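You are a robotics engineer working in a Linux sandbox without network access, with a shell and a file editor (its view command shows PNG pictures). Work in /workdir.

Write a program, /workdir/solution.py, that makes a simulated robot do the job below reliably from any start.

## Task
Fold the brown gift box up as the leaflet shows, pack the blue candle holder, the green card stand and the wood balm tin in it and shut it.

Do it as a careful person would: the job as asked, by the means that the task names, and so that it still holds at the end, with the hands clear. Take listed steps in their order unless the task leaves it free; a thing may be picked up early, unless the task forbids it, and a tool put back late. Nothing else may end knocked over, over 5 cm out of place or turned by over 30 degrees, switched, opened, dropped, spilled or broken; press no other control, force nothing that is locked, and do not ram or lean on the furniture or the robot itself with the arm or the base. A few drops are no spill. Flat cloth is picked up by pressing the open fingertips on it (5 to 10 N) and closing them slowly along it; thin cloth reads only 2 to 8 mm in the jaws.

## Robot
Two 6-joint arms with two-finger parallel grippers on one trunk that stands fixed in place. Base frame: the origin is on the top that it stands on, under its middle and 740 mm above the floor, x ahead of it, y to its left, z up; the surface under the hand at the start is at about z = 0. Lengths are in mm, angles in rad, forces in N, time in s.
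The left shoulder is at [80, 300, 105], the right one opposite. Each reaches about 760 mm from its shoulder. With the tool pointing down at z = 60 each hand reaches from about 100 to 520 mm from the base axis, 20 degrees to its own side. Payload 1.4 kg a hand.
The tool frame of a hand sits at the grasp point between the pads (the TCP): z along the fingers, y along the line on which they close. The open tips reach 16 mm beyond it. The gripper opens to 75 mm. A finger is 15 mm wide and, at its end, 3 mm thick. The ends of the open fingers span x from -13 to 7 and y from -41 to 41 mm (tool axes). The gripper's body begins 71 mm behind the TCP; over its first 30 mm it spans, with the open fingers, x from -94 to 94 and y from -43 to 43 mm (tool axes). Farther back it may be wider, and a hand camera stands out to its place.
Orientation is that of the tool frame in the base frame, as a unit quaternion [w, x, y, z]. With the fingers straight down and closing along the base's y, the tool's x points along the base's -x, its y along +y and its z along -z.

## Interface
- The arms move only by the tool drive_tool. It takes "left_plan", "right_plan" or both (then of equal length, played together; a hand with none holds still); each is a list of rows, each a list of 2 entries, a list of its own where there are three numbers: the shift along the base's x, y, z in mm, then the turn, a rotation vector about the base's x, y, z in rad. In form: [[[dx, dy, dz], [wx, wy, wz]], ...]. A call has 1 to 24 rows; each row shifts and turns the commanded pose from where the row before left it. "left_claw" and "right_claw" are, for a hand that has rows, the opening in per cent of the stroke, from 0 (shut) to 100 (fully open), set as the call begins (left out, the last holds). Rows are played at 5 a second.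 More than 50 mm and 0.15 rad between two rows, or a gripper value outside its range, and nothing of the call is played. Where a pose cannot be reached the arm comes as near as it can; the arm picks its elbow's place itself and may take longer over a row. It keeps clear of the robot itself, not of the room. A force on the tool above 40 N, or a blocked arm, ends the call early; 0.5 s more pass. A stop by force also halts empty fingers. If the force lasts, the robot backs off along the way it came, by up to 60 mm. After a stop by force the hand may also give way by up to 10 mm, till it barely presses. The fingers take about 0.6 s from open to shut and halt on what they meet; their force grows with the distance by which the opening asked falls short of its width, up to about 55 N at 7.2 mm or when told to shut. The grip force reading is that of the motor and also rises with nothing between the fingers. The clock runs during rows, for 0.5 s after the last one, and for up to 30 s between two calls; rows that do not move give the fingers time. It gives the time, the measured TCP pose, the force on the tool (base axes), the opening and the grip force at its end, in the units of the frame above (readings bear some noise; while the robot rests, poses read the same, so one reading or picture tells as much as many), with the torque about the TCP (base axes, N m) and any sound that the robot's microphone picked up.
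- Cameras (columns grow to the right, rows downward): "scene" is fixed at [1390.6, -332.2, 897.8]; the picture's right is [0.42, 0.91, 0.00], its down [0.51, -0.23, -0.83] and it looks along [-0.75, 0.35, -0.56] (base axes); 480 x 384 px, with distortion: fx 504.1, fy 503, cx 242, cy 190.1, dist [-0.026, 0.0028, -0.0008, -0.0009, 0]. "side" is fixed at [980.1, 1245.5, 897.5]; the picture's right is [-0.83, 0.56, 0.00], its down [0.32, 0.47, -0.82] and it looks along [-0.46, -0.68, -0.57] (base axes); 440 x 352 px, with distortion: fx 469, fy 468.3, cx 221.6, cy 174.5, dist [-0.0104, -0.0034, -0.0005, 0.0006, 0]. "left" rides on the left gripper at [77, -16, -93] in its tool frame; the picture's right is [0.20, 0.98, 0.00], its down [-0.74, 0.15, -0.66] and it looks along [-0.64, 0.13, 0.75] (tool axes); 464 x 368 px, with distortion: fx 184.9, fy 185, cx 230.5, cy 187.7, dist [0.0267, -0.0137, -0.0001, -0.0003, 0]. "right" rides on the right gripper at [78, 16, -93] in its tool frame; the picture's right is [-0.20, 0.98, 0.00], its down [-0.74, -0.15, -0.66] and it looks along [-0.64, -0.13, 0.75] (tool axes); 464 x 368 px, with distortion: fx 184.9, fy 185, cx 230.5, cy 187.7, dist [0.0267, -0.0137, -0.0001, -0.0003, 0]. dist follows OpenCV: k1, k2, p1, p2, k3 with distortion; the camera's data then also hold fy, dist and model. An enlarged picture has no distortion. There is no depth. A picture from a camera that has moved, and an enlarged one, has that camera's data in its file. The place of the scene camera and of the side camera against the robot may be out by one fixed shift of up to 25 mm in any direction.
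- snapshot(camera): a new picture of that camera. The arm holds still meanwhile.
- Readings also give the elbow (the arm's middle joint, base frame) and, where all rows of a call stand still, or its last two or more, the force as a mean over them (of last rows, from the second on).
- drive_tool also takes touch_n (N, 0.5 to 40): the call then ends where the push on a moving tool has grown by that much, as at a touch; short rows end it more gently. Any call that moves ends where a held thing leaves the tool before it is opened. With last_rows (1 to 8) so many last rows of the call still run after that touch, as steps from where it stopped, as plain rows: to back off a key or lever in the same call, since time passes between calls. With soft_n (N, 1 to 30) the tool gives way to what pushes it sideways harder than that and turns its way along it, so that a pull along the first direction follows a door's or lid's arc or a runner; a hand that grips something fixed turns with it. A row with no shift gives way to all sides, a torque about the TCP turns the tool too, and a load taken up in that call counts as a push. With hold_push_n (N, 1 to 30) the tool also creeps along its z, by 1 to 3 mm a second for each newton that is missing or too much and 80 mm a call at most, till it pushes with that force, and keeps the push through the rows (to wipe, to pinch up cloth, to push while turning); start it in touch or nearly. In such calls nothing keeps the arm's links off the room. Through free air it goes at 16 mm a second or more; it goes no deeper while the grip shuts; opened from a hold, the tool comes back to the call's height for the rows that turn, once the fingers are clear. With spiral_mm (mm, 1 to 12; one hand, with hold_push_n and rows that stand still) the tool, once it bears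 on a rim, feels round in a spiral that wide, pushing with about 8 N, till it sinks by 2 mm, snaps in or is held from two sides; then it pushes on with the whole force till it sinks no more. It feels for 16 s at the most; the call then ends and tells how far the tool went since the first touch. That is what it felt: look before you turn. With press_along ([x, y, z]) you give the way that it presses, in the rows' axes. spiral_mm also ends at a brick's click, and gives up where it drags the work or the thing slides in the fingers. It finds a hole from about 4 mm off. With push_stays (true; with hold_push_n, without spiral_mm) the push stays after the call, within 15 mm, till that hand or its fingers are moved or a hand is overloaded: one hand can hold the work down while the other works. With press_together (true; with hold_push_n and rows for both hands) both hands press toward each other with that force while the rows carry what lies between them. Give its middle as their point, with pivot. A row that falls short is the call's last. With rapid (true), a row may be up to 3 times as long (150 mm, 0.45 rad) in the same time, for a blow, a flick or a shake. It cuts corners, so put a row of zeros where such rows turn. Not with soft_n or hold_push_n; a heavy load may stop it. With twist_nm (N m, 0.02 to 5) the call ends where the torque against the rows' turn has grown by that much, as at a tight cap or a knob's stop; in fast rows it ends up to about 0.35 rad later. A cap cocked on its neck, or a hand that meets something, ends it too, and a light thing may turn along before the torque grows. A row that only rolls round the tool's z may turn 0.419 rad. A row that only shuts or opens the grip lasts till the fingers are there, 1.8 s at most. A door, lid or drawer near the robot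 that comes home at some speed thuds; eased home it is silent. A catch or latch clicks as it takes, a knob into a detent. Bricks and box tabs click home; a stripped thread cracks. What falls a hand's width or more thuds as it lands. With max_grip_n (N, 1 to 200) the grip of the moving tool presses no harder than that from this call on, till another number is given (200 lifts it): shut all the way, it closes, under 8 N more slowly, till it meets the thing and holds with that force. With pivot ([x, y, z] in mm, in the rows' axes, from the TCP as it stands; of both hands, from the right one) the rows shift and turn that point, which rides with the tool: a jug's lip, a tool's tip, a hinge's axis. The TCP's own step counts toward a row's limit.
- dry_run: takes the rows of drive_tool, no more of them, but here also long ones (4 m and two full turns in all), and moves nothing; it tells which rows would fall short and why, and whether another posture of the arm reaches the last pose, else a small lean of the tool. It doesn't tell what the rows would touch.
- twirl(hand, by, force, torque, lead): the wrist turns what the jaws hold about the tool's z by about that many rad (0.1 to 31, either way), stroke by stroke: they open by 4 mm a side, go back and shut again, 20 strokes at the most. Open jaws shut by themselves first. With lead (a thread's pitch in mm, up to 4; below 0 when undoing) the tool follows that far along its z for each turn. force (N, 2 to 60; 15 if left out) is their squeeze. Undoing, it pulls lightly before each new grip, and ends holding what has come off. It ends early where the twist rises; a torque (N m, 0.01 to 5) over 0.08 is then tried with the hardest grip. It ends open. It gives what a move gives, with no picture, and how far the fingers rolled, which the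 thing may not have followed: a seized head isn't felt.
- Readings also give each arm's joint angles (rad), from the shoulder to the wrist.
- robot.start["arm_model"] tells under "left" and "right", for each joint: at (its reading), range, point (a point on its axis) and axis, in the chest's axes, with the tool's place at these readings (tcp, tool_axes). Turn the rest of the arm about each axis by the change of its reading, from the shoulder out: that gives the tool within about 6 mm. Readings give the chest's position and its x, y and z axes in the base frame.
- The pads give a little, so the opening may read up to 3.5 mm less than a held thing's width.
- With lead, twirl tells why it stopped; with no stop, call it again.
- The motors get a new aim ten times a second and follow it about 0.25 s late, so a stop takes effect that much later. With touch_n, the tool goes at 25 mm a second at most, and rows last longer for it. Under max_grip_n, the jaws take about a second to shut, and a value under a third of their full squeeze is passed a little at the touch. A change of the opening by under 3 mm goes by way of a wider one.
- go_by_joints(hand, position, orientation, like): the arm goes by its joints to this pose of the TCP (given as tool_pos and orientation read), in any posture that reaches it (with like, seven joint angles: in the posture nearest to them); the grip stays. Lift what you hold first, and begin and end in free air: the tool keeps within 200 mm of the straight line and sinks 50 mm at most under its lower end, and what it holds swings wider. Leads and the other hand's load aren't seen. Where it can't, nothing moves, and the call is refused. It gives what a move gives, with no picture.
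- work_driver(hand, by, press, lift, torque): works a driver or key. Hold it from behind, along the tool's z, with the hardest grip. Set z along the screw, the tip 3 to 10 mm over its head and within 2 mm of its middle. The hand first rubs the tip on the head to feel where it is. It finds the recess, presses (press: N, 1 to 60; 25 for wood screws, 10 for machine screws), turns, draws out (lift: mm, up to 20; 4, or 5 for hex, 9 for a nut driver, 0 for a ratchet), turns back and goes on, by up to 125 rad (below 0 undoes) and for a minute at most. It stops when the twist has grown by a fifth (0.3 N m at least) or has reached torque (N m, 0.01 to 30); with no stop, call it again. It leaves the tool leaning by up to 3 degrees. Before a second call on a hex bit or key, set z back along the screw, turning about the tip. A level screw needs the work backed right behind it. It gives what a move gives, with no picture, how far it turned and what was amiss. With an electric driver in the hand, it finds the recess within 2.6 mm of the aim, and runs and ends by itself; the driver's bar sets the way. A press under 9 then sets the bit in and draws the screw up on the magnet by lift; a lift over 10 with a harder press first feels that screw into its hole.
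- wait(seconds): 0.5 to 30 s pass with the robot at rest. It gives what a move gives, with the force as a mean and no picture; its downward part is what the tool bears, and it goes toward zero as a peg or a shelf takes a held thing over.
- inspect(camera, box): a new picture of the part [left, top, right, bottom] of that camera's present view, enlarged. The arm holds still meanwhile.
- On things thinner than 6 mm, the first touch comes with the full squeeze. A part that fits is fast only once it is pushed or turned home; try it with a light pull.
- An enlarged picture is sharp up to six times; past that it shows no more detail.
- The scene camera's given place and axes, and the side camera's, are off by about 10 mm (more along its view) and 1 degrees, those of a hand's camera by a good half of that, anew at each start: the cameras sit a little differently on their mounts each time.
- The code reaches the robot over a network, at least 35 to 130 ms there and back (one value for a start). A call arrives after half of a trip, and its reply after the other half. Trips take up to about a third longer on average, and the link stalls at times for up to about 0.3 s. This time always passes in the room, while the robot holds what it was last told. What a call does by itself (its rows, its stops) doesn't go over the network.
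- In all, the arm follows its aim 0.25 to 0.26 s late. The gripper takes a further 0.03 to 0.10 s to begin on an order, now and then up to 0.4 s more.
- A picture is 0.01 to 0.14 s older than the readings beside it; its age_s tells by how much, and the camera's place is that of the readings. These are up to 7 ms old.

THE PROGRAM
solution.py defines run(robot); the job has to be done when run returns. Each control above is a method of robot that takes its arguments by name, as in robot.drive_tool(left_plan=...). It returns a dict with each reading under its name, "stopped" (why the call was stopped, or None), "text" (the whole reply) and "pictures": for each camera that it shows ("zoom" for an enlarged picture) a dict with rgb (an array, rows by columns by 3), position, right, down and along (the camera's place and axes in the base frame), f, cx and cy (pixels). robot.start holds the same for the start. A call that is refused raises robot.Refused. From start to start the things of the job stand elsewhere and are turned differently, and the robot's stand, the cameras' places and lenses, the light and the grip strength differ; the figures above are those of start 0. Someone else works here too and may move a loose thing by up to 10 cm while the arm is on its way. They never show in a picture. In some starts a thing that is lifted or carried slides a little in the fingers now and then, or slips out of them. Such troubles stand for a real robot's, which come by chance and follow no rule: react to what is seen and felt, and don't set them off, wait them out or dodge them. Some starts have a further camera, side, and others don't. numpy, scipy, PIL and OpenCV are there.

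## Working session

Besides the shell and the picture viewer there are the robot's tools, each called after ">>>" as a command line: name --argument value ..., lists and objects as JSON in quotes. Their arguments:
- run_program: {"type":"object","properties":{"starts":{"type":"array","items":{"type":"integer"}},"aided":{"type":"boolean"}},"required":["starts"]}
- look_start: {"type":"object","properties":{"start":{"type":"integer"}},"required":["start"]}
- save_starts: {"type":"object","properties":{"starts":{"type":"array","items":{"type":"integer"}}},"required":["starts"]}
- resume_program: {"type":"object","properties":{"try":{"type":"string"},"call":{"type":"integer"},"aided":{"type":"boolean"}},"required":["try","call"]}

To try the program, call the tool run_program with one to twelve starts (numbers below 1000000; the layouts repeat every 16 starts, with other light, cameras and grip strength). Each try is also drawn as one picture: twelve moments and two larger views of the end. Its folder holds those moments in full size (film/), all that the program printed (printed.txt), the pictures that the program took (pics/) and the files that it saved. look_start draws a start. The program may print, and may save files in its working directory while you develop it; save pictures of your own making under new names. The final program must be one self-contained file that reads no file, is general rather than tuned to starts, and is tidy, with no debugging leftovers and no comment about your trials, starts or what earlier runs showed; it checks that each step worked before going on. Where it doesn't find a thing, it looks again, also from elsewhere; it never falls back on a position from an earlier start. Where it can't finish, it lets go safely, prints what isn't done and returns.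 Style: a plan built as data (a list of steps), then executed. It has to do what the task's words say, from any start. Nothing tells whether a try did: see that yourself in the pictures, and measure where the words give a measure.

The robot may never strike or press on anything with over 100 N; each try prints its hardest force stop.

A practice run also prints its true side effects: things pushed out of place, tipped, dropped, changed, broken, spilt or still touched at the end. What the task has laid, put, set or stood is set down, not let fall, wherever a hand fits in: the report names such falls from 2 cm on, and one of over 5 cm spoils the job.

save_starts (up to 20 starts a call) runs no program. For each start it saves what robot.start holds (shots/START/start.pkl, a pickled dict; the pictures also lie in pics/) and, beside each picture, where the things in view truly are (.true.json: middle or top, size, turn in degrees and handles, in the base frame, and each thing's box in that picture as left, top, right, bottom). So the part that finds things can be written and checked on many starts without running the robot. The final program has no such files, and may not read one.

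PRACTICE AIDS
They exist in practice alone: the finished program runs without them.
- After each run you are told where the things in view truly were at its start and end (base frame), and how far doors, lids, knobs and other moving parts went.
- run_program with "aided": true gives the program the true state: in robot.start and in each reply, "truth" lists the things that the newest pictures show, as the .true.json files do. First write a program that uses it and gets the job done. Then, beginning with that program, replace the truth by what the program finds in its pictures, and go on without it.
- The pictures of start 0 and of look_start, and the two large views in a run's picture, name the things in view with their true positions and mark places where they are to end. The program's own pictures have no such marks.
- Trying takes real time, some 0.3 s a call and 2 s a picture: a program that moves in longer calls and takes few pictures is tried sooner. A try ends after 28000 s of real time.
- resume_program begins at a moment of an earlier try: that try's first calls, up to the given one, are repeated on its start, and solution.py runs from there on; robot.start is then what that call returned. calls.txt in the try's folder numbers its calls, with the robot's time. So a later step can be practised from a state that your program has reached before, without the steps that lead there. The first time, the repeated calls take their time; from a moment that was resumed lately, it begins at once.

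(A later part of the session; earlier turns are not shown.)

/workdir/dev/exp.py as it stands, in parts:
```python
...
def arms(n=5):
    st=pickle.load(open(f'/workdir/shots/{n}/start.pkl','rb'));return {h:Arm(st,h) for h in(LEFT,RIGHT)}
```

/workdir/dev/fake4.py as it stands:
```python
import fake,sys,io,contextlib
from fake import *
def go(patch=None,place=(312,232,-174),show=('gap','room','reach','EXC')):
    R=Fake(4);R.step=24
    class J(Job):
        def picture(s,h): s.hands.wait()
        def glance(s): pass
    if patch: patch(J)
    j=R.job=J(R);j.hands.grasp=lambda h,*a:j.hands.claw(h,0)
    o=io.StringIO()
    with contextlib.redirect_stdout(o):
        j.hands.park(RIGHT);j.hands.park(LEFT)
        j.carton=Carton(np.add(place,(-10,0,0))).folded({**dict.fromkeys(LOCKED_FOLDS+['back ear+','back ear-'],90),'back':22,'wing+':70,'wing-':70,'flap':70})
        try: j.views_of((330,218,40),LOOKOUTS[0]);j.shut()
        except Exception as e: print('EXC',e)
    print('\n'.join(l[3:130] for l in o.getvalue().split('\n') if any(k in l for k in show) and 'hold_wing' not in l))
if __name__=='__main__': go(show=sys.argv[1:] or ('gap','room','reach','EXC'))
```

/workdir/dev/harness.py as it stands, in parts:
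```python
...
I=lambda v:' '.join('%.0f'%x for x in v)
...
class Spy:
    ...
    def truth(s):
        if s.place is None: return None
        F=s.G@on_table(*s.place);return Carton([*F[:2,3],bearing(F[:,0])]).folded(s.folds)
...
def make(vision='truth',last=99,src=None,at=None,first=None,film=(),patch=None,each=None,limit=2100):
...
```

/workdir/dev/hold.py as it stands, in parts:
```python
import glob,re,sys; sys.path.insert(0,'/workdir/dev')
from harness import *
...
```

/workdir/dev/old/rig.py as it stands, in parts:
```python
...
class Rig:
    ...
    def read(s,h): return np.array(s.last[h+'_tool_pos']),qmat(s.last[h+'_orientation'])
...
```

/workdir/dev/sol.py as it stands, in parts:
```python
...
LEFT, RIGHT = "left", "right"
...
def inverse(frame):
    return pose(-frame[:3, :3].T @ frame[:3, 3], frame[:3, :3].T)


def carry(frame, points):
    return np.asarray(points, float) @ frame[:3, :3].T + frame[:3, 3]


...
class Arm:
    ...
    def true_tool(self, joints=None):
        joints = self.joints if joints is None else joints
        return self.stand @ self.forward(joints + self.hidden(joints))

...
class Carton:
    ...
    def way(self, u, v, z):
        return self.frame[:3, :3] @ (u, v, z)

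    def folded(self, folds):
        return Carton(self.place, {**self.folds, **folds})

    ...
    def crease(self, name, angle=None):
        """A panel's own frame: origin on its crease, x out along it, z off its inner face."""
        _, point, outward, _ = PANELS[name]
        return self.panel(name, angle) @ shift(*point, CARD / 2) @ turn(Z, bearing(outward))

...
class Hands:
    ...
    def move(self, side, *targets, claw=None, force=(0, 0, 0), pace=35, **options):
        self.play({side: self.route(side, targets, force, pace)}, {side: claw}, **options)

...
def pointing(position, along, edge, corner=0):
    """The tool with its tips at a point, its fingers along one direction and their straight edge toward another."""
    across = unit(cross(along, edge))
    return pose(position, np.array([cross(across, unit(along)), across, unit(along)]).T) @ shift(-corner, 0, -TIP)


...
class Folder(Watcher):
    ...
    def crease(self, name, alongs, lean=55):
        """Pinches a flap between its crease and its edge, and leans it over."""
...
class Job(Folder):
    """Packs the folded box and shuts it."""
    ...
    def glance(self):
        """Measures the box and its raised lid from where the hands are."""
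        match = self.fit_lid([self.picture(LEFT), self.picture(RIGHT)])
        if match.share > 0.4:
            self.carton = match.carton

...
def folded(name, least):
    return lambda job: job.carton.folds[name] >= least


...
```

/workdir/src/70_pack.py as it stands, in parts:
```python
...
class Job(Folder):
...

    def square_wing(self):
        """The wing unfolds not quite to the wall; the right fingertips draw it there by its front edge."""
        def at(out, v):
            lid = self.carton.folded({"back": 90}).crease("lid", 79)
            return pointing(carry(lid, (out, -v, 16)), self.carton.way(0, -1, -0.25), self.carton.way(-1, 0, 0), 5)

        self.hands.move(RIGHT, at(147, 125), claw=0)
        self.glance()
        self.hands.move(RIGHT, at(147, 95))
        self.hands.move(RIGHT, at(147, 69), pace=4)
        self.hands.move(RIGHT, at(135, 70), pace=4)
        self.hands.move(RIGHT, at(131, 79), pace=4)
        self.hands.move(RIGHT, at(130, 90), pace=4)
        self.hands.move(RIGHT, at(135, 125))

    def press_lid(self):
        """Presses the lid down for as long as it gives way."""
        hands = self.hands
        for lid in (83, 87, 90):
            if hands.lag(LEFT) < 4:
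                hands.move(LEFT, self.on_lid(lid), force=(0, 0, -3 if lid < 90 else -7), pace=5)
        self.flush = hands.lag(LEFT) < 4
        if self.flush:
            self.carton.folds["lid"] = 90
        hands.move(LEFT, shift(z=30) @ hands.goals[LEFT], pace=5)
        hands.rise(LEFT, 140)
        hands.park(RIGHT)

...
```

```bash
cd /workdir && cat src/10_base.py src/20_carton.py
```

```text
"""Folds the gift box, packs the candle holder, the card stand and the balm tin, and shuts it.

Lengths are in mm, forces in N, fold angles in degrees and joint angles in rad.
Poses are 4 x 4 matrices.
"""
import re
from collections import namedtuple
from contextlib import suppress
from functools import lru_cache
from itertools import product

import cv2
import numpy as np
from scipy.optimize import least_squares
from scipy.spatial.transform import Rotation

X, Y, Z = np.eye(3)
LEFT, RIGHT = "left", "right"


class Trouble(Exception):
    """A step did not work."""


# ---------------------------------------------------------------- geometry

def sin(degrees):
    return np.sin(np.radians(degrees))


def cos(degrees):
    return np.cos(np.radians(degrees))


def bearing(vector):
    return np.degrees(np.arctan2(vector[1], vector[0]))


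def wrapped(degrees, period=360):
    return (degrees + period / 2) % period - period / 2


def stages(start, end, step):
    """Values from just after start up to end, at most a step apart."""
    return np.linspace(start, end, int(abs(end - start) / step) + 2)[1:]


def unit(vector):
    vector = np.asarray(vector, float)
    return vector / (np.linalg.norm(vector, axis=-1, keepdims=True) + 1e-12)


def cross(a, b):
    a, b = np.asarray(a), np.asarray(b)
    return a[..., [1, 2, 0]] * b[..., [2, 0, 1]] - a[..., [2, 0, 1]] * b[..., [1, 2, 0]]


def pose(position=(0, 0, 0), axes=np.eye(3)):
    result = np.eye(4)
    result[:3, :3], result[:3, 3] = axes, position
    return result


def shift(x=0, y=0, z=0):
    return pose((x, y, z))


def turn(axis, degrees, point=(0, 0, 0)):
    """The rotation about a line through a point."""
    x, y, z = axis
    skew = np.array([[0, -z, y], [z, 0, -x], [-y, x, 0]])
    angle = np.radians(degrees)
    axes = np.eye(3) + np.sin(angle) * skew + (1 - np.cos(angle)) * skew @ skew
    return pose(point - axes @ point, axes)


def twist(six):
    return pose(six[:3], Rotation.from_rotvec(six[3:]).as_matrix())


def untwist(frame):
    return np.r_[frame[:3, 3], Rotation.from_matrix(frame[:3, :3]).as_rotvec()]


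def inverse(frame):
    return pose(-frame[:3, :3].T @ frame[:3, 3], frame[:3, :3].T)


def carry(frame, points):
    return np.asarray(points, float) @ frame[:3, :3].T + frame[:3, 3]


def difference(start, end):
    """Shift and rotation vector, in the outer axes, that lead from one pose to another."""
    return untwist(pose(end[:3, 3] - start[:3, 3], end[:3, :3] @ start[:3, :3].T))


def advance(frame, six):
    return pose(frame[:3, 3] + six[:3], twist(six)[:3, :3] @ frame[:3, :3])


def squared_up(columns):
    return Rotation.from_matrix(np.array(columns, float).T).as_matrix()


def on_table(x, y, heading):
    return shift(x, y) @ turn(Z, heading)


DOWN = turn(Y, 180)


# ---------------------------------------------------------------- arms

JOINTS = [0, 1, 3, 4, 5, 6]
STIFFNESS = np.array([200, 200, 200, 16, 14, 12])  # N m per rad
WRIST_PLAY = 0.0042  # rad to either side
WRIST_ROOM = 0.06  # rad kept off the end of the wrist's pitch
STRETCHED = 0.3  # rad of the elbow, under which the arm is too nearly straight
TIP = 16  # from the TCP to the fingertips
OPEN = 75
# Spread of what the readings hide: joint offsets, the arm's mount and the camera's mount.
ERROR_SPREAD = np.r_[0.008, 0.012, 0.008, [0.035] * 3, [4] * 3, [0.011] * 3, [4] * 3, [0.007] * 3]


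class Arm:
    """Kinematics of one arm, with the errors that its readings do not show."""

    def __init__(self, start, side):
        model, chest = start["arm_model"][side], np.array(start["chest position"])
        self.side = side
        self.home = np.array(model["at"])[JOINTS]
        self.limits = np.array(model["range"])[JOINTS]
        self.points = np.array(model["point"])[JOINTS] + chest
        self.axes = unit(np.array(model["axis"])[JOINTS])
        self.tool = pose(np.array(model["tcp"]) + chest, squared_up(model["tool_axes"]))
        self.errors = np.zeros(len(ERROR_SPREAD))
        self.take(start)
        self.aim = self.joints
        self.mount = inverse(self.forward(self.joints)) @ View(start["pictures"][side]).frame

    def take(self, reply):
        w, *xyz = reply[self.side + "_orientation"]
        tool = pose(reply[self.side + "_tool_pos"], Rotation.from_quat([*xyz, w]).as_matrix())
        self.joints = self.solve(tool, np.array(reply[self.side + "_joint angles"])[JOINTS])
        self.opening = reply[self.side + "_opening"]
        self.force = np.array(reply[self.side + "_contact_force"])

    def chain(self, joints):
        """The tool's pose, and a point on and the direction of each joint's axis."""
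        frame, points, axes = np.eye(4), [], []
        for point, axis, angle in zip(self.points, self.axes, np.degrees(joints - self.home)):
            points.append(carry(frame, point))
            axes.append(frame[:3, :3] @ axis)
            frame = frame @ turn(axis, angle, point)
        return frame @ self.tool, np.array(points), np.array(axes)

    def forward(self, joints):
        return self.chain(joints)[0]

    def solve(self, target, joints):
        for _ in range(60):
            tool, points, axes = self.chain(joints)
            miss = difference(tool, target) * [1, 1, 1, 200, 200, 200]
            if np.linalg.norm(miss) < 0.03:
                break
            slope = np.hstack([cross(axes, tool[:3, 3] - points), 200 * axes])
            step = np.linalg.solve(slope @ slope.T + 20 * np.eye(6), slope @ miss)
            joints = joints + step * min(1, 0.4 / np.abs(step).max())
        return joints

    def room(self, target):
        """By how many degrees the joints stay off their ends with the tool at a pose."""
        joints = self.solve(inverse(self.stand) @ target, self.home)
        miss = np.linalg.norm(difference(self.stand @ self.forward(joints), target)[:3])
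        joints = joints - self.errors[:6]
        return np.degrees(np.minimum(joints - self.limits[:, 0], self.limits[:, 1] - joints).min()) - 20 * miss

    def held(self, position, out=0, aside=0, roll=0):
        """The tool pointing down, leant away from the shoulder and aside, and rolled."""
        return (pose(position) @ turn(Z, bearing(position - self.points[0])) @ turn(Y, -out) @ turn(X, aside)
                @ turn(Z, roll) @ DOWN)

    def hidden(self, joints):
        """How far the links stand from what the motors read: offsets, and play taken up by weight."""
        tool, points, axes = self.chain(joints)
        weight_at = 0.37 * points[5] + 0.63 * carry(tool, (-44, 0, -90))
        levers = (cross(weight_at - points[3:5], -Z) * axes[3:5]).sum(1)
        return self.errors[:6] + np.r_[0, 0, 0, WRIST_PLAY * np.tanh(levers / 5), 0]

    @property
    def stand(self):
        return pose(self.points[0]) @ twist(self.errors[6:12]) @ pose(-self.points[0])

    def true_tool(self, joints=None):
        joints = self.joints if joints is None else joints
        return self.stand @ self.forward(joints + self.hidden(joints))

    def true_camera(self, joints):
        return self.true_tool(joints) @ self.mount @ twist(self.errors[12:])

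    def order(self, target, near, force=(0, 0, 0)):
        """The motor angles at which the tool truly stands at a pose while its tips exert a force.

        Where the arm does not bend or stretch that far, the tool leans about its tips.
        """
        target = inverse(self.stand) @ target
        for _ in range(25):
            joints = self.solve(target, near)
            tool, points, axes = self.chain(joints)
            excess = joints[3] + max(0, -self.errors[3]) + WRIST_ROOM - self.limits[3, 1]
            if joints[2] < STRETCHED and joints[3] > 0.5:
                excess = max(excess, 0.06)
            if excess < 0.003:
                break
            target = turn(axes[3], -np.degrees(min(0.1, 0.6 * excess)), carry(target, TIP * Z)) @ target
        torques = cross(axes, carry(tool, TIP * Z) - points) @ np.asarray(force) / 1000
        motors = joints - self.hidden(joints)
        low, high = self.limits.T + [[0.01], [-0.01]]
        if np.linalg.norm(difference(tool, target)[:3]) > 8 or np.abs(motors - np.clip(motors, low, high)).max() > 0.15:
            raise Trouble(f"the {self.side} hand does not reach there")
        return np.clip(motors + torques / STIFFNESS, low, high)


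# ---------------------------------------------------------------- the carton

CARD = 3.0  # thickness


def both_halves(half):
    return half + [(u, -v) for u, v in reversed(half)]


def list_panels():
    """name: (parent, point on the crease, direction away from it, outline) on the flat blank.

    The origin is the middle of the floor; x leads to the front wall and y to the side marked +.
    """
    panels = {
        "floor": (None, (0, 0), (1, 0), both_halves([(81.5, 86.5), (-81.5, 86.5)])),
        "front": ("floor", (81.5, 0), (1, 0), both_halves([(130.7, 88.2), (81.5, 88.2)])),
        "top": ("front", (130.7, 0), (1, 0), both_halves([(137.4, 84), (130.7, 84)])),
        "inner": ("top", (137.4, 0), (1, 0),
                  both_halves([(184, 30), (187, 32), (187, 64), (184, 66), (184, 81.3), (137.4, 84)])),
        "back": ("floor", (-81.5, 0), (-1, 0), both_halves([(-81.5, 86.6), (-131, 86.6)])),
        "lid": ("back", (-131, 0), (-1, 0), both_halves([(-131, 82.3), (-282.5, 82.3)])),
        "flap": ("lid", (-282.5, 0), (-1, 0), both_halves([(-282.5, 77), (-322.8, 65.5)])),
    }
    paired = {
        "side": ("floor", (0, 86.5), (0, 1), [(78.4, 86.5), (78.4, 135.8), (-78.4, 135.8), (-78.4, 86.5)]),
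        "front ear": ("side", (78.4, 86.5), (1, 0),
                      [(78.4, 90), (137.7, 90), (137.7, 124), (118, 133.7), (78.4, 133.7)]),
        "back ear": ("side", (-78.4, 86.5), (-1, 0),
                     [(-78.4, 133.7), (-114.5, 133.7), (-134, 123.7), (-134, 90), (-78.4, 90)]),
        "wing": ("lid", (-206, 82.3), (0, 1),
                 [(-137, 82.3), (-138.6, 90.5), (-144, 99), (-153, 107), (-165.5, 115.5), (-181.4, 123),
                  (-260, 123), (-275.5, 82.3)]),
    }
    for mark, sign in (("+", 1), ("-", -1)):
        for name, (parent, (u, v), (du, dv), outline) in paired.items():
            panels[name + mark] = (parent + mark if parent in paired else parent, (u, sign * v),
                                   (du, sign * dv), [(a, sign * b) for a, b in outline][::sign])
    return panels


PANELS = list_panels()
NAMES = list(PANELS)
SLOTS = [[(72.6, v - 18.5), (72.6, v + 18.5), (77.3, v + 18.5), (77.3, v - 18.5)] for v in (48, -48)]


def depth(name):
    """How far a panel reaches out from its crease."""
    _, point, outward, outline = PANELS[name]
    return ((np.array(outline) - point) @ outward).max()


@lru_cache(maxsize=256)
def bend(name, angle):
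    _, point, outward, _ = PANELS[name]
    return turn(cross([*outward, 0], Z), angle, np.array([*point, CARD / 2]))


class Blank:
    """The flat blank: which panel lies where, and points along the edges of the panels."""

    def __init__(self):
        self.map = np.full((1400, 1400), -1, np.int16)
        outlines = [(i, panel[3]) for i, panel in enumerate(PANELS.values())]
        for index, outline in outlines + [(-1, slot) for slot in SLOTS]:
            cv2.fillPoly(self.map, [np.round(2 * np.array(outline) + 700).astype(np.int32)], index)
        samples = []
        for index, outline in outlines + [(0, slot) for slot in SLOTS]:
            for a, b in zip(np.array(outline, float), np.roll(outline, -1, 0)):
                count = int(np.linalg.norm(b - a) / 4)
                samples += [(index, *(a + (b - a) * (k + 0.5) / count), CARD, *unit(b - a), 0) for k in range(count)]
        samples = np.array(samples)
        beyond = self.panel_at(samples[:, 1:4] + cross(samples[:, 4:], Z))
        kept = (beyond < 0) | (np.arange(len(beyond)) % 2 == 0)
        self.owner, self.points, self.along = samples[kept, 0].astype(int), samples[kept, 1:4], samples[kept, 4:]
        self.outward = cross(self.along, Z)
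        self.cut = beyond[kept] < 0
        self.crease = np.where(self.cut, 0, np.maximum(self.owner, beyond[kept]))

    def panel_at(self, points):
        cells = np.clip(np.round(2 * points[..., :2] + 700), 0, 1399).astype(int)
        return self.map[cells[..., 1], cells[..., 0]]


BLANK = Blank()


class Carton:
    """Where the carton lies and how far each crease is folded."""

    def __init__(self, place, folds=None):
        self.place = np.array(place, float)
        self.folds = dict(folds or dict.fromkeys(PANELS, 0.0))

    @property
    def frame(self):
        return on_table(*self.place)

    def at(self, u, v, z):
        return carry(self.frame, (u, v, z))

    def way(self, u, v, z):
        return self.frame[:3, :3] @ (u, v, z)

    def folded(self, folds):
        return Carton(self.place, {**self.folds, **folds})

    def panel(self, name, angle=None):
        """Takes points of the flat blank to where this panel has them."""
        if name == "floor":
            return self.frame
        return self.panel(PANELS[name][0]) @ bend(name, self.folds[name] if angle is None else angle)

    def crease(self, name, angle=None):
        """A panel's own frame: origin on its crease, x out along it, z off its inner face."""
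        _, point, outward, _ = PANELS[name]
        return self.panel(name, angle) @ shift(*point, CARD / 2) @ turn(Z, bearing(outward))

    def panels(self):
        frames = {"floor": self.frame}
        for name in NAMES[1:]:
            frames[name] = frames[PANELS[name][0]] @ bend(name, self.folds[name])
        return np.array(list(frames.values()))
```

```bash
cd /workdir && cat > solution.py <<'EOF'
import sys; sys.path.insert(0,'/workdir/dev')
from harness import *
def patch(j,g):
    def square(self):
        H=self.hands
        for k,(pitch,d,path) in enumerate([(-.25,18,[(146,69),(130,70),(126,79),(124,90)]),(-.25,18,[(146,72),(130,73),(126,81),(124,92)]),(-.25,13,[(146,73),(133,74),(131,82),(130,92)]),(-.25,9,[(149,74),(137,75),(135,83),(134,92)])]):
            def at(out,v):
                lid=self.carton.folded({"back":90}).crease("lid",79)
                return pointing(carry(lid,(out,-v,d)),self.carton.way(0,-1,pitch),self.carton.way(-1,0,0),5)
            H.move(RIGHT,at(147,125),claw=0)
            self.glance();H.move(RIGHT,at(path[0][0],95));o=f"{d} w{g.folds['wing+']}"
            for i,p in enumerate(path):
                H.move(RIGHT,at(*p),pace=3)
                o+=f" | {I(carry(inverse(g.truth().crease('lid'))@H.arms[RIGHT].true_tool(),(5,0,16)))} w{g.folds['wing+']:.0f} l{g.folds['lid']:.0f} @{I(g.place)}"
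            H.move(RIGHT,at(135,125));g.p(o)
    Job.square_wing=square
run=make(vision='real',src='077_start157',at=708,first=24,last=25,patch=patch)
EOF
```

```text
(no output)
```

>>> resume_program --try "077_start157" --call 708 --aided true

```text
start 157: the program ran to its end; ended at 1276 s after 122 calls; force stops 0; side effects: none; picture: runs/083_start157/film.png
truly, at the start (base frame, mm): brown gift box middle [448.0, 233.0, 2.0], turned 83.0 degrees; blue candle holder middle [328.0, -23.0, 14.0], turned 86.0 degrees; brown gift box inside top [446.0, 233.0, 3.0], turned 83.0 degrees; green card stand middle [413.0, -29.0, 14.0], turned 86.0 degrees; wood balm tin middle [498.0, -34.0, 14.0], turned 86.0 degrees; folded green t-shirt middle [455.0, -245.0, 31.0], turned 91.0 degrees; folded green t-shirt middle [445.0, -249.0, 10.0], turned 89.0 degrees; brown gift box right back ear middle [356.0, 355.0, 2.0], turned to 0.0 degrees (shut 90.0, open 0.0); brown gift box back wall middle [342.0, 245.0, 2.0], turned to -0.0 degrees (shut 90.0, open 0.0); brown gift box right side middle [461.0, 343.0, 2.0], turned to 0.0 degrees (shut 90.0, open 0.0); brown gift box right lid wing middle [251.0, 357.0, 2.0], turned to 0.0 degrees (shut 90.0, open 0.0); brown gift box lid middle [242.0, 256.0, 2.0], turned to 0.0 degrees (shut 90.0, open 0.0); brown gift box right front ear middle [567.0, 330.0, 2.0], turned to -0.0 degrees (shut 90.0, open 0.0); brown gift box front wall middle [554.0, 220.0, 2.0], turned to -0.0 degrees (shut 90.0, open 0.0); brown gift box left back ear middle [330.0, 134.0, 2.0], turned to 0.0 degrees (shut 90.0, open 0.0); brown gift box left side middle [435.0, 122.0, 2.0], turned to 0.0 degrees (shut 90.0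, open 0.0)
truly, at the end (base frame, mm): brown gift box middle [318.0, 228.0, 2.0], turned -80.0 degrees; blue candle holder middle [299.0, 190.0, 13.0], turned 127.0 degrees; brown gift box inside top [320.0, 229.0, 3.0], turned -80.0 degrees; green card stand middle [313.0, 266.0, 13.0], turned -172.0 degrees; wood balm tin middle [364.0, 204.0, 13.0], turned 142.0 degrees; folded green t-shirt middle [455.0, -245.0, 31.0], turned 91.0 degrees; blue t-shirt middle [208.0, -283.0, 31.0], its own corners (two of the hem, then the upper outer ends) [[285.0, -276.0, 1.0], [213.0, -286.0, 1.0], [157.0, -182.0, 1.0], [262.0, -358.0, 1.0]], the middle of its top edge [123.0, -259.0, 5.0], 20% lying open; folded green t-shirt middle [445.0, -249.0, 10.0], turned 89.0 degrees; brown gift box left back ear middle [385.0, 300.0, 26.0], turned to 89.9 degrees (shut 90.0, open 0.0); brown gift box left lid wing middle [308.0, 310.0, 31.0], turned to 87.8 degrees (shut 90.0, open 0.0); brown gift box left side middle [303.0, 314.0, 26.0], turned to 89.3 degrees (shut 90.0, open 0.0); brown gift box back wall middle [399.0, 242.0, 26.0], turned to 88.1 degrees (shut 90.0, open 0.0); brown gift box lid middle [325.0, 229.0, 50.0], turned to 92.6 degrees (shut 90.0, open 0.0); grey order tray middle [413.0, -29.0, 6.0], turned 86.0 degrees; brown gift box right back ear middle [406.0, 183.0, 26.0], turned to 89.8 degrees (shut 90.0, open 0.0); brown gift box wall top middle [241.0, 215.0, 51.0], turned to 89.2 degrees (shut 90.0, open 0.0)
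truly, parts that move: brown gift box right back ear turns from 90 (shut) to 0 (open) degrees: 0 at the start, 0 to 90.1 on the way, 89.8 at the end; brown gift box back wall turns from 90 (shut) to 0 (open) degrees: -0 at the start, -0 to 90.5 on the way, 88.1 at the end; brown gift box right side turns from 90 (shut) to 0 (open) degrees: 0 at the start, 0 to 89.9 on the way, 89.3 at the end; brown gift box right lid wing turns from 90 (shut) to 0 (open) degrees: 0 at the start, 0 to 172 on the way, 96.3 at the end; brown gift box lid turns from 90 (shut) to 0 (open) degrees: 0 at the start, -0.6 to 92.6 on the way, 92.6 at the end; brown gift box right front ear turns from 90 (shut) to 0 (open) degrees: -0 at the start, -0 to -0 on the way, -0 at the end; brown gift box front wall turns from 90 (shut) to 0 (open) degrees: -0 at the start, -0 to 89.4 on the way, 89.4 at the end; brown gift box left back ear turns from 90 (shut) to 0 (open) degrees: 0 at the start, 0 to 91.8 on the way, 89.9 at the end
```

```bash
cd /workdir && cat runs/083_start157/out.txt
```

```text
  glance 737 0.63 308  ERR -0 -0 0 {'w-': 9}
  glance 766 0.62 264  ERR -2 -3 -0 {'w-': -7}
18 w103.4 | 149 -74 16 w103 l80 @309 223 -178 | 138 -75 14 w103 l82 @311 225 -176 | 134 -84 16 w100 l82 @312 225 -176 | 131 -96 18 w100 l82 @312 225 -176
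  glance 777 0.65 304  ERR -2 -3 1 {'w-': -7}
18 w99.7 | 150 -76 11 w100 l82 @312 225 -176 | 139 -75 14 w100 l83 @313 227 -174 | 137 -83 17 w97 l83 @315 227 -173 | 134 -94 17 w97 l83 @315 227 -173
  glance 788 0.65 311  ERR -2 -4 -0 {'w-': -8}
13 w96.6 | 150 -78 6 w97 l83 @315 227 -173 | 141 -78 8 w97 l83 @316 228 -172 | 140 -85 10 w96 l83 @317 228 -171 | 138 -96 13 w96 l83 @317 228 -171
  glance 799 0.66 313  ERR -1 -4 -0 {'w-': -8}
9 w96.3 | 154 -79 8 w96 l83 @317 228 -171 | 143 -80 8 w96 l83 @317 229 -171 | 142 -86 11 w96 l83 @318 228 -170 | 140 -96 11 w96 l83 @318 229 -170
24 bring the lid down, wi n820 t1262 c9 | 318 228 -170 back=88 be-=90 flap=87 lid=93 w+=96 w-=88 ERR -1 -1 -0 {'w-': 17}
DONE
real 249 cpu 9
```

```bash
cd /workdir && python3 - <<'EOF'
import sys; sys.path.insert(0,'dev')
s=open('src/70_pack.py').read()
a=s.index('    def square_wing(self):'); b=s.index('    def press_lid(self):')
s=s[:a]+'''    def square_wing(self):
        """The wing unfolds not quite to the wall; the right fingertips stroke it there by its front edge."""
        def at(out, v):
            lid = self.carton.folded({"back": 90}).crease("lid", 79)
            return pointing(carry(lid, (out, -v, 18)), self.carton.way(0, -1, -0.25), self.carton.way(-1, 0, 0), 5)

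        for v in (69, 72):
            self.hands.move(RIGHT, at(147, 125), claw=0)
            self.glance()
            self.hands.move(RIGHT, at(146, 95))
            self.hands.move(RIGHT, at(146, v), pace=3)
            self.hands.move(RIGHT, at(130, v + 1), pace=3)
            self.hands.move(RIGHT, at(126, v + 10), at(124, v + 21), pace=3)
            self.hands.move(RIGHT, at(135, 125))

'''+s[b:]
open('src/70_pack.py','w').write(s)
EOF
python3 dev/build.py
cat > solution.py <<'EOF'
import sys; sys.path.insert(0,'/workdir/dev')
from harness import *
run=make(vision='real',limit=3300)
EOF
cat src/50_look.py src/60_fold.py
```

```text
# ---------------------------------------------------------------- looking

# Postures (position, lean out, lean aside, roll) that show the work area and bend every joint differently.
SURVEY = {
    LEFT: [((460, 370, 170), 25, -40, -90), ((410, 300, 130), 0, 20, -115), ((300, 220, 130), 10, 40, -105),
           ((340, 210, 110), 30, 0, -40), ((450, 240, 140), 15, 25, 5), ((470, 270, 140), 15, 5, -5),
           ((330, 380, 110), 30, -35, 50), ((340, 240, 120), 15, -45, 100), ((400, 180, 90), -5, -15, 110),
           ((350, 310, 100), 30, 15, 50), ((460, 130, 150), 25, 40, 85), ((380, 280, 110), 55, 0, 110)],
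    RIGHT: [((310, 130, 180), 50, 35, 90), ((540, 120, 170), 50, 35, 90), ((290, 190, 160), 30, 30, 75),
            ((380, 140, 120), 20, -5, 80), ((280, 170, 90), 20, -30, 65), ((350, 190, 100), 35, -25, 60),
            ((440, 120, 120), 50, 45, -90), ((320, 80, 170), 30, 35, -110), ((320, 100, 160), 15, 10, -110),
            ((370, 200, 200), 45, -25, -105), ((320, 120, 140), 65, -10, -95), ((320, 90, 150), 75, 40, -110)],
}
# Pairs of postures (lean out, lean aside, roll) from which the left hand looks; the later ones are second looks.
LOOKOUTS = [[(12, -8, -70), (12, 12, 70)], [(8, -18, -40), (8, 22, 40)], [(14, 10, -95), (14, -8, 95)]]


LOCKED_FOLDS = ["front", "top", "inner", "side+", "side-", "front ear+", "front ear-"]
LID_SLANTS = [(22, 2), (36, 5), (80, 52), (84, 65), (86, 78), (90, 90)]  # how the back wall and the lid may rest
GOOD_SHARE = 0.53


class Watcher:
    """Keeps track of the carton."""

    def __init__(self, robot):
        self.hands = Hands(robot)
        self.carton = None
        self.watched = None
        self.overlap = None  # where on the blank something lies over its rim

    @property
    def locked(self):
        """Whether both tabs have been heard to click home."""
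        return self.hands.clicks >= 2

    def picture(self, side):
        self.hands.wait()
        return HandView(self.hands.robot.snapshot(camera=side)["pictures"][side], self.hands.arms[side])

    def survey(self):
        """Finds the flat blank, and learns from it where the hands truly are."""
        hands, views = self.hands, []
        for side, postures in SURVEY.items():
            for posture in postures:
                hands.swing(side, hands.arms[side].held(*posture), OPEN)
                views.append(self.picture(side))
            hands.park(side)
        blank = self.learn(views)
        again = locate(self.views_of(blank.at(-20, 0, 20), LOOKOUTS[0]), blank)
        if again.share < GOOD_SHARE or np.linalg.norm(again.carton.place - blank.place) > 5:
            raise Trouble("the blank has moved")
        self.carton, covered = blank, overlaid(views, blank)
        if len(covered) > 5:
            self.overlap = carry(inverse(blank.frame), np.median(covered, 0))

    def learn(self, views):
        def matches(blank, views):
            return [Match([view], blank, camera=(14, 0.04)) for view in views]

        blank = max(blank_candidates(views), key=lambda blank: sum(m.count for m in matches(blank, views[:12:2])))
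        good = [(view, match) for view, match in zip(views, matches(blank, views)) if match.share > GOOD_SHARE]
        arms = list(self.hands.arms.values())
        if any(sum(view.arm is arm for view, _ in good) < 7 for arm in arms):
            raise Trouble("too few pictures show the blank")
        return calibrate(arms, good, blank)

    def lookout(self, target, posture):
        """The left tool where its camera sees a point well clear of the fingers."""
        arm = self.hands.arms[LEFT]
        tool = arm.held(target, *posture)
        return pose(target - carry(tool @ arm.mount @ turn(X, 20), 260 * Z)) @ tool

    def views_of(self, target, postures):
        hands, views = self.hands, []
        tools = [self.lookout(np.array(target), posture) for posture in postures]
        for tool in sorted(tools, key=lambda tool: np.linalg.norm(difference(hands.goals[LEFT], tool)[3:])):
            hands.swing(LEFT, tool, OPEN)
            if not views:
                hands.align(LEFT)
            views.append(self.picture(LEFT))
        return views

    def fit(self, views, names):
        guess = self.carton.folded(dict.fromkeys(LOCKED_FOLDS * self.locked, 89.5))
        loose = [name for name in NAMES[1:] if not (self.locked and name in LOCKED_FOLDS) and (
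            name in names or abs(guess.folds[name]) > 3 or "ear" in name and guess.folds[PANELS[name][0]] > 75)]
        slants = LID_SLANTS if "lid" in names else []
        return measure(views, [guess] + [guess.folded(dict(zip(LONG_FOLDS, s))) for s in slants], loose, names)

    def look(self, *names, doubt=False):
        """Measures the carton anew, the named panels above all; in doubt it looks again from elsewhere."""
        middles = [self.carton.crease(name)[:3, 3] for name in names or ["floor"]]
        target = (self.carton.at(-20, 0, 40) + np.mean(middles, 0)) / 2
        bent = [*names, *(name for name, angle in self.carton.folds.items() if angle > 15)]
        views, match = [], None
        for postures in LOOKOUTS:
            try:
                views += self.views_of(target, postures)
            except Trouble:
                self.hands.let_go(LEFT)
            if len(views) > 2 * doubt:
                match = self.fit(views, bent if len(views) > 2 else names)
                if match.share > GOOD_SHARE:
                    break
        if not match or match.share < 0.35:
            raise Trouble("the box is not to be seen")
        self.carton, self.watched = match.carton, names


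# ---------------------------------------------------------------- folding

# Places (x, y, heading) where the hands reach each part of the work, and ways there that clear the tray and the leaflet.
FRONT_PLACE = (368, 325, -103)
TO_FRONT_PLACE = [(428, 255, 0), (550, 250, -15), (560, 270, -30), (545, 305, -45), (510, 320, -60),
                  (420, 320, -90), FRONT_PLACE]
LID_PLACE = (240, 228, -145)
TO_LID_PLACE = [(330, 240, -120), LID_PLACE]
PACKING_PLACE = (322, 218, -172)


def tips(crease, angle, out, off=0, roll=90, pitch=0):
    """The tool in line with a panel folded by an angle, its tips so far out from the crease."""
    return (crease @ turn(Y, 90 - angle) @ shift(off, 0, out) @ turn(X, pitch) @ turn(Z, roll)
            @ shift(z=TIP) @ DOWN)


def pointing(position, along, edge, corner=0):
    """The tool with its tips at a point, its fingers along one direction and their straight edge toward another."""
    across = unit(cross(along, edge))
    return pose(position, np.array([cross(across, unit(along)), across, unit(along)]).T) @ shift(-corner, 0, -TIP)


def on_hem(front, top, inner, out):
    """The u and z of a point on the outer face of the inner wall."""
    hem = Carton((0, 0, 0)).folded({"front": front, "top": top, "inner": inner})
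    return carry(hem.crease("inner"), (out, 0, -CARD / 2))[::2]


class Folder(Watcher):
    """Folds the blank up. Card springs back, so each crease is bent well past where it is to stay."""

    pinned = None

    def easiest(self, choices, poses):
        """The first choice whose poses the left arm reaches with ease, or else the best one."""
        return max(choices, key=lambda choice: min(13, *map(self.hands.arms[LEFT].room, poses(*choice))))

    def crease(self, name, alongs, lean=55):
        """Pinches a flap between its crease and its edge, and leans it over."""
        hands, rest, inside = self.hands, max(0, self.carton.folds[name]), 5
        span = depth(name) * cos(rest) + inside
        # A flap that stands up well is clamped between the pads; a low one is only held by its edge.
        width, down = (14, (0, 0, -13)) if rest > 35 else (span - 2, (0, 0, -14.5))
        crease = self.carton.crease(name, 0) @ shift(-inside, 0, CARD / 2)
        along, roll = self.easiest([(a, r) for a in alongs for r in (90, -90)], lambda a, r: [
            tips(crease @ shift(y=a), angle, 0, span / 2, r) for angle in (87, 90 + lean)])

        def at(angle, opening, out=0):
            return tips(crease @ shift(y=along), 90 + angle, out, opening / 2, roll)

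        hands.swing(LEFT, at(-2.5, span + 7, 66), span + 7)
        hands.move(LEFT, at(-2.5, span + 7, 5), pace=20)
        hands.settle(LEFT)
        hands.move(LEFT, at(-2.5, span + 7), force=down, pace=4)
        hands.move(LEFT, *[at(-2.5, w) for w in np.linspace(span, width, 4)], force=down, claw=0, max_grip_n=30)
        hands.move(LEFT, *[at(angle, width) for angle in stages(0, 25, 4)], force=down)
        back = 25
        if rest > 20 or hands.arms[LEFT].opening > depth(name) - 14:
            hands.move(LEFT, *[at(angle, width) for angle in stages(25, lean, 5)], force=down)
            self.carton.folds[name] = 70 if rest > 35 else rest + 21
            back = max(0, 0.57 * (rest + lean - 12) - rest)
            hands.move(LEFT, *[at(angle, width) for angle in stages(lean, back, 7)], force=down)
        hands.move(LEFT, at(back, width, 2))
        hands.move(LEFT, at(back, span, 4), claw=span + 14, max_grip_n=200)
        hands.move(LEFT, at(back, span, 25), at(0, span, 66))

    def hold_wall(self, walls, places=()):
        """Takes whichever of some standing walls can best be held on the way through some places."""
        def at(name, along, roll, place=self.carton.place, out=24, off=0):
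            return tips(Carton(place).crease(name) @ shift(y=along), 90, out, off, roll)

        hands = self.hands
        hold = self.easiest([(name, along, roll) for name, along in walls for roll in (90, -90)],
                            lambda *hold: [at(*hold, place) for place in (self.carton.place, *places)])
        overhang = depth(hold[0]) * cos(self.carton.folds[hold[0]])
        hands.swing(LEFT, at(*hold, out=70, off=0.7 * overhang), 34 + overhang / 2)
        hands.move(LEFT, at(*hold, off=0.7 * overhang), pace=15)
        hands.move(LEFT, at(*hold, out=25), claw=0, pace=5)
        hands.grasp(LEFT, "wall", 0.8, 13)
        hands.move(LEFT, at(*hold, out=26.5))

    def release_wall(self):
        self.hands.move(LEFT, self.hands.goals[LEFT] @ shift(z=1.5))
        self.hands.claw(LEFT, 34)
        self.hands.move(LEFT, self.hands.goals[LEFT] @ shift(z=-45))

    def slide(self, places):
        """Slides the carton, which the left hand holds, along the table."""
        hands = self.hands
        hold, path = inverse(self.carton.frame) @ hands.goals[LEFT], []
        for start, end in zip([self.carton.place, *np.array(places)], np.array(places)):
            parts = stages(0, 1, 1 / (1e-6 + np.abs((end - start) / [14, 14, 4]).max()))
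            path += [on_table(*start + part * (end - start)) @ hold for part in parts]
        try:
            hands.move(LEFT, *path, carrying=True)
        finally:
            frame = hands.goals[LEFT] @ inverse(hold)
            self.carton.place = np.array([*frame[:2, 3], bearing(frame[:, 0])])

    def away_from(self, place):
        """How far the carton is from a place; a degree counts as 2.5 mm."""
        x, y, heading = self.carton.place - place
        return np.linalg.norm([x, y, 2.5 * wrapped(heading)])

    def right_side(self, name):
        self.hold_wall([(name, 0)])
        self.release_wall()

    def bring(self, way):
        """Takes the carton by a wall and slides it along what is left of a way."""
        way = way[np.argmin([self.away_from(place) for place in way]):]
        self.carton.place[2] = way[0][2] + wrapped(self.carton.place[2] - way[0][2])
        self.unpin()
        standing = [name for name in ("side+", "side-") if self.carton.folds[name] > 45] or ["side-"]
        self.hold_wall(product(standing, (0, 35, -35)), way)
        self.slide(way)
        self.release_wall()

    def draw_out(self):
        """The left hand pinches cloth that lies over the blank's rim, and the right one draws the blank away."""
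        hands, carton, left = self.hands, self.carton, self.hands.arms[LEFT]
        away, ahead = carton.way(*unit(self.overlap * [-1, -1, 0])), left.held((250, 260, 130))
        pinch = tips(on_table(*(carton.at(*self.overlap) - 16 * away)[:2], bearing(away)), 101, 6, 0, -50)
        above, grip = shift(z=105) @ pinch, tips(carton.crease("side-", 0) @ shift(y=20), 65, 16, 0, 90, 20)

        def pull(length, force):
            hands.play({LEFT: hands.route(LEFT, [pinch], -force * away, 6),
                        RIGHT: hands.route(RIGHT, [pose(length * away + 2 * Z) @ grip], force * away, 6)})
            return (pinch - left.true_tool())[:3, 3] @ away > 15

        hands.swing(LEFT, ahead, 44)
        try:
            hands.swing(LEFT, above @ turn(Z, 40))
            hands.swing(RIGHT, grip @ shift(z=-50), 40)
            hands.move(RIGHT, grip, pace=15)
            hands.move(LEFT, above, shift(z=17) @ pinch, pace=15)
            hands.move(LEFT, shift(z=-3) @ pinch, force=(0, 0, -3), pace=5)
            for opening in (32, 20, 10):
                hands.claw(LEFT, opening)
            hands.grasp(LEFT, "cloth", 1.5, 20)
            hands.move(LEFT, pinch)
            hands.grasp(RIGHT, "side", 0.8, 13)
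            freed = any(pull(25 + 2 * force, force) for force in stages(0, 30, 2.5)) and left.opening > 1.5
            pull(75 * freed, 0)
            if freed:
                carton.place[:2] += 80 * away[:2]
                self.overlap = None
        finally:
            hands.let_go(RIGHT)
            hands.park(RIGHT)
            hands.claw(LEFT, 30)
            hands.move(LEFT, above, above @ turn(Z, 40), pace=15)
            hands.swing(LEFT, ahead)

    def from_front(self, u, v, z, tilt, opening=0, roll=-90):
        """The right tool as it comes from the front, its lower fingertip at a place on the carton."""
        return (self.carton.frame @ shift(u, v, z) @ turn(Y, tilt) @ shift(-opening / 2 - 3, 0, TIP)
                @ turn(Z, roll) @ DOWN)

    def from_above(self, u, v, z, lean=0, opening=0):
        """The left tool with its jaws along the carton, its hinder fingertip at a place on it."""
        return tips(self.carton.frame @ shift(u, v, z), 90 + lean, 0, opening / 2)

    def pin(self, v, force=10):
        """Holds the carton down at its front with the right hand."""
        hands = self.hands
        u, z, tilt = (62, 52, 78) if self.carton.folds["front"] > 75 else (168, 3, 52)
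        if self.pinned != v:
            hands.rise(RIGHT, 80)
            hands.swing(RIGHT, self.from_front(max(u, 140), v, 80, tilt), 0)
            hands.move(RIGHT, self.from_front(u, v, z + 10, tilt), pace=20)
        hands.move(RIGHT, self.from_front(u, v, z, tilt) if self.pinned != v else hands.goals[RIGHT],
                   force=(0, 0, -force), pace=5)
        self.pinned = v

    def unpin(self):
        was_on_wall, self.pinned = self.pinned and self.carton.folds["front"] > 75, None
        if was_on_wall:
            tool = self.hands.goals[RIGHT]
            self.hands.move(RIGHT, shift(z=10) @ tool, pose(self.carton.way(130, 0, 25)) @ tool)
        self.hands.park(RIGHT)

    def let_go(self):
        self.hands.let_go(LEFT)
        self.hands.let_go(RIGHT)
        with suppress(Trouble):
            self.hands.park(LEFT)
        with suppress(Trouble):
            self.unpin()

    def press_side(self, name):
        """Presses a side far over with the fingertips, so that it springs back to upright."""
        hands, crease = self.hands, self.carton.crease(name, 0) @ shift(y=-25 * PANELS[name][2][1])

        def on(angle, roll):
            return tips(crease @ turn(Y, -angle) @ shift(42, 0, -CARD / 2) @ turn(Y, angle), 90, 0, 3, roll)

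        def pressing(angles, force):
            return [(on(angle, roll), -crease[:3, :3] @ [np.interp(angle, (60, 110, 160), (0, 3, force / 3)), 0,
                                                         np.interp(angle, (90, 130, 160), (0, 4, force))])
                    for angle in angles]

        roll, = self.easiest([(90,), (-90,)], lambda r: [on(60, r), on(160, r)])
        start, force = min(55, self.carton.folds[name] - 20), 15
        self.pin(-40)
        hands.swing(LEFT, shift(z=45) @ on(start, roll), 0)
        hands.move(LEFT, on(start, roll))
        hands.move(LEFT, *pressing([*stages(start, 130, 8), *stages(130, 160, 5)], force))
        for _ in range(4):
            force += np.clip(0.6 * (33 - np.linalg.norm(hands.arms[LEFT].force)), -3, 1.5)
            try:
                hands.move(LEFT, *pressing([145, 130, 125, 132, *stages(132, 160, 4)], force))
            except Trouble:
                force -= 4
                self.pin(-40)
        hands.move(LEFT, *pressing(stages(150, 75, 7), 8), shift(z=30) @ on(70, roll))
        self.carton.folds[name] = 85

    def turn_ear(self, name, goal=166):
        """Takes an ear by its upper edge and turns it in about its crease."""
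        hands, carton, side = self.hands, self.carton, PANELS[name][0]
        end, sign = PANELS[name][2][0], PANELS[side][2][1]

        def at(angle, flip, upright=91, up=0, off=0):
            ear = carton.folded({side: upright}).panel(name, angle)
            return ear @ pose([end * (118 + 6 * flip), sign * (116 + TIP + up), CARD / 2 - off],
                              squared_up([flip * end * X, flip * end * sign * Z, -sign * Y]))

        start, flip = self.easiest([(max(a, carton.folds[name]), f) for a in (-10, 0, 10, 20) for f in (-1, 1)],
                                   lambda a, f: [at(angle, f) for angle in (a, 90, goal)])
        gap, upright = depth(name) * sin(start - carton.folds[name]), (carton.folds[side] + 90) / 2
        self.pin(50 if name == "front ear-" else -40)
        hands.swing(LEFT, at(start, flip, upright, 38, 0.7 * gap), 28 + gap)
        hands.move(LEFT, at(start, flip, upright, 0, 0.7 * gap), pace=15)
        hands.move(LEFT, at(start, flip), claw=0, pace=6)
        hands.grasp(LEFT, "ear", 0.8, 6)
        hands.move(LEFT, *[at(angle, flip) for angle in stages(start, goal, 7.3)])
        hands.move(LEFT, *[at(angle, flip) for angle in stages(goal, 95, 7.3)])
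        hands.claw(LEFT, 28)
        hands.move(LEFT, at(90, flip, up=45))
        carton.folds[name] = 85

    def sweep_ear(self, name):
        """Sweeps a back ear round against its side with the fingertips."""
        hands, carton = self.hands, self.carton
        end, sign = PANELS[name][2][0], PANELS[PANELS[name][0]][2][1]
        hinge = carton.at(*PANELS[name][1], 25)

        def onward(angle):
            return carton.way(-end * sin(angle), -sign * cos(angle), 0)

        def at(angle):
            lean = np.interp(angle, (0, 90, 180), (0, 0, 14 * (sign > 0)))
            edge = sign * onward(np.clip(angle - 90, *sorted((0, 90 * sign))))
            return pointing(hinge + 38 * onward(angle - 90) - 4.5 * onward(angle),
                            sin(lean) * onward(angle) - cos(lean) * Z, edge, 2)

        start = carton.folds[name] - 30
        hands.swing(LEFT, shift(z=50) @ at(start), 0)
        self.pin(-45)
        hands.move(LEFT, at(start), pace=20)
        hands.move(LEFT, *[(at(a), onward(a) * (1.5 if a < 170 else 3)) for a in stages(start, 176, 7)])
        hands.move(LEFT, *[at(a) for a in stages(176, 72, 7)], shift(z=50) @ at(72))
        carton.folds[name] = 90

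    def reach_under_front(self):
        """Lifts the carton a little, so that the right fingers can slip under the inner wall."""
        hands = self.hands
        self.pinned = None
        hands.rise(RIGHT, 70)
        hands.swing(RIGHT, self.from_front(230, -45, 75, 45), 0)
        self.hold_wall([("side+", -30)])
        hold, frame = hands.goals[LEFT], self.carton.frame
        hands.move(LEFT, frame @ turn(Y, -2.6, np.array([-280, 0, 0])) @ inverse(frame) @ hold, carrying=True)
        hands.move(RIGHT, *[self.from_front(u, -45, z, 45) for u, z in ((230, 45), (200, 7), (170, 5))], pace=12)
        hands.move(LEFT, shift(z=1.5) @ hold)
        self.release_wall()

    def roll_front(self):
        """Raises the front wall and rolls the inner wall over the front ears."""
        hands = self.hands

        def pushing(front, top, inner, tilt, way, force):
            u, z = on_hem(front, top, inner, 28)
            return (self.from_front(u + 3 * cos(tilt), -45, z - 3 * sin(tilt), tilt),
                    self.carton.way(-sin(way), 0, cos(way)) * force)

        def on_ears(z, roll):
            ends = [carry(self.carton.crease(ear), (46, 0, 0)) for ear in ("back ear+", "back ear-")]
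            middle = np.mean(ends, 0)
            return tips(on_table(*middle[:2], bearing(ends[0] - ends[1]) - 90), 90, z, 0, roll) @ shift(2)

        self.reach_under_front()
        self.look("front")
        hands.swing(LEFT, self.from_above(-30, 0, 70, 20), 0)
        hands.move(LEFT, self.from_above(-30, 0, 9, 20))
        hands.move(LEFT, self.from_above(-30, 0, 4, 20), force=self.carton.way(2, 0, -22), pace=4)
        hands.move(RIGHT, *[pushing(angle, 7, 7, 50, angle + 14, 1.5) for angle in stages(0, 88, 10)], pace=12)
        hands.move(RIGHT, pushing(91, 22, 12, 55, 140, 4), pushing(91, 42, 10, 55, 165, 4), pace=8)

        # Pressing on the back ears holds the sides upright, so that the front ears lie low.
        roll, = self.easiest([(0,), (180,)], lambda r: [on_ears(40, r)])
        hands.move(LEFT, self.from_above(-30, 0, 9, 20), self.from_above(-30, 0, 75, 20))
        hands.swing(LEFT, on_ears(75, roll), OPEN)
        hands.move(LEFT, on_ears(50, roll))
        hands.move(LEFT, on_ears(41, roll), force=(0, 0, -13), pace=4)
        hands.move(RIGHT, pushing(89, 18, 8, 55, 130, 2), pace=8)
        hands.move(RIGHT, pushing(90, 42, 10, 55, 165, 4), pushing(90, 60, 10, 55, 175, 5), pace=8)
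        hands.move(RIGHT, pushing(89, 78, 10, 55, 180, 5), pushing(89, 85, 20, 55, 180, 6), pace=6)
        hands.move(LEFT, on_ears(75, roll))

        # The left jaws take the roll over and close on it.
        hands.swing(LEFT, self.from_above(0, 27, 85, 10, 48), 48)
        hands.move(LEFT, self.from_above(47, 27, 60, 3, 48))
        hands.move(LEFT, self.from_above(47, 27, 41, 3, 48), force=(0, 0, -6), pace=6)
        hands.move(LEFT, self.from_above(50, 27, 35, 0, 36), force=(0, 0, -6), pace=6, claw=36)
        hands.move(RIGHT, hands.goals[RIGHT] @ shift(z=-150))
        for inner in (50, 60):
            u, z = on_hem(89, 88, inner, 31)
            hands.move(LEFT, self.from_above(u, 27, z, 0, 85 - u), claw=85 - u, force=(0, 0, -4), pace=6)
        self.carton.folds.update(front=90, top=70, inner=106)
        self.drive_tabs()

    def lock_front(self):
        self.unpin()
        self.hands.swing(LEFT, self.from_above(44, 27, 70, 0, 46), 46)
        self.hands.move(LEFT, self.from_above(44, 27, 25, 0, 46), pace=10)
        self.drive_tabs()

    def drive_tabs(self):
        """The left jaws squeeze the double wall flat while the right hand presses its tabs into the slots."""
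        hands = self.hands
        hands.move(LEFT, self.from_above(54, 27, 8, 0, 31), claw=31, force=(0, 0, -2), pace=5)
        hands.move(LEFT, self.from_above(77, 27, 7, 0, 10), claw=0, pace=4)
        hands.grasp(LEFT, "double wall", 6, 16)
        self.pin(-45, 19)
        hands.claw(LEFT, 0, 9)
        hands.claw(LEFT, 40)
        hands.move(LEFT, self.from_above(62, 27, 76, 0, 40), self.from_above(0, 27, 90, 10, 40))
        self.pin(-45)
        self.carton.folds.update(top=93, inner=86)

    def on_wing(self, back, pitch=5, out=16):
        folds = self.carton.folds
        lid = self.carton.folded({"back": back, "lid": folds["lid"] + (back - folds["back"]) / 20})
        return tips(lid.crease("wing-", 0) @ shift(y=10), 72, out, 0, -90, pitch)

    def hold_wing(self, pitch=5):
        """Takes the lid by a wing, and slides the box to where it is packed and shut."""
        back = self.carton.folds["back"]
        self.hands.swing(LEFT, self.on_wing(back, pitch, 66), 40)
        self.hands.move(LEFT, self.on_wing(back, pitch), pace=15)
        self.hands.grasp(LEFT, "wing", 0.8, 6)
        if self.away_from(PACKING_PLACE) > 24:
            self.carton.place[2] = PACKING_PLACE[2] + wrapped(self.carton.place[2] - PACKING_PLACE[2])
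            self.slide([PACKING_PLACE])

    def raise_back(self):
        """Stands the back wall up by a wing of the lid, while the right hand holds the floor down."""
        hands = self.hands
        self.unpin()
        self.hold_wing()
        pin = pointing(self.carton.at(35, 5, 3), self.carton.way(-0.05, -0.55, -1), self.carton.way(1, 0, 0))
        hands.swing(RIGHT, shift(z=90) @ pin, 0)
        hands.move(RIGHT, shift(z=8) @ pin, pace=20)
        hands.move(RIGHT, pin, force=(0, 0, -13), pace=4)
        hands.move(LEFT, *[self.on_wing(a) for a in stages(self.carton.folds["back"], 73, 5)], carrying=True)
        hands.move(LEFT, *[self.on_wing(a) for a in stages(73, 32, 6)], carrying=True)
        hands.move(RIGHT, shift(z=8) @ pin, shift(z=90) @ pin)
        self.unpin()
        hands.claw(LEFT, 28)
        hands.move(LEFT, self.on_wing(32, out=66))
        self.carton.folds["back"] = 21
```

```bash
cd /workdir && python3 dev/fake4.py 2>&1 | tail -8; cp dev/sol.py solution.py; cp dev/sol.py sol_084.py; python3 -c "import ast;ast.parse(open('solution.py').read())"; df -h /workdir | tail -1; du -sh runs
```

```text
shut:1541 square_wing:1482 right room -135 z 64 [ -55.   40. -107.]
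shut:1541 square_wing:1476 right room -135 z 66 [ -56.   41. -106.]
shut:1541 square_wing:1478 right room -138 z 66 [ -56.   45. -104.]
shut:1541 square_wing:1479 right room -139 z 66 [ -56.   48. -103.]
shut:1541 square_wing:1480 right room -138 z 63 [ -55.   46. -104.]
shut:1541 square_wing:1481 right room -137 z 62 [ -55.   43. -105.]
shut:1541 square_wing:1482 right room -135 z 64 [ -55.   40. -107.]
shut:1542 press_lid:1495 park:801 rise:807 right room -135 z 111 [ -41.   40. -107.]
/dev/vda        252G  6.7G   75G   9% /
5.2G	runs
```

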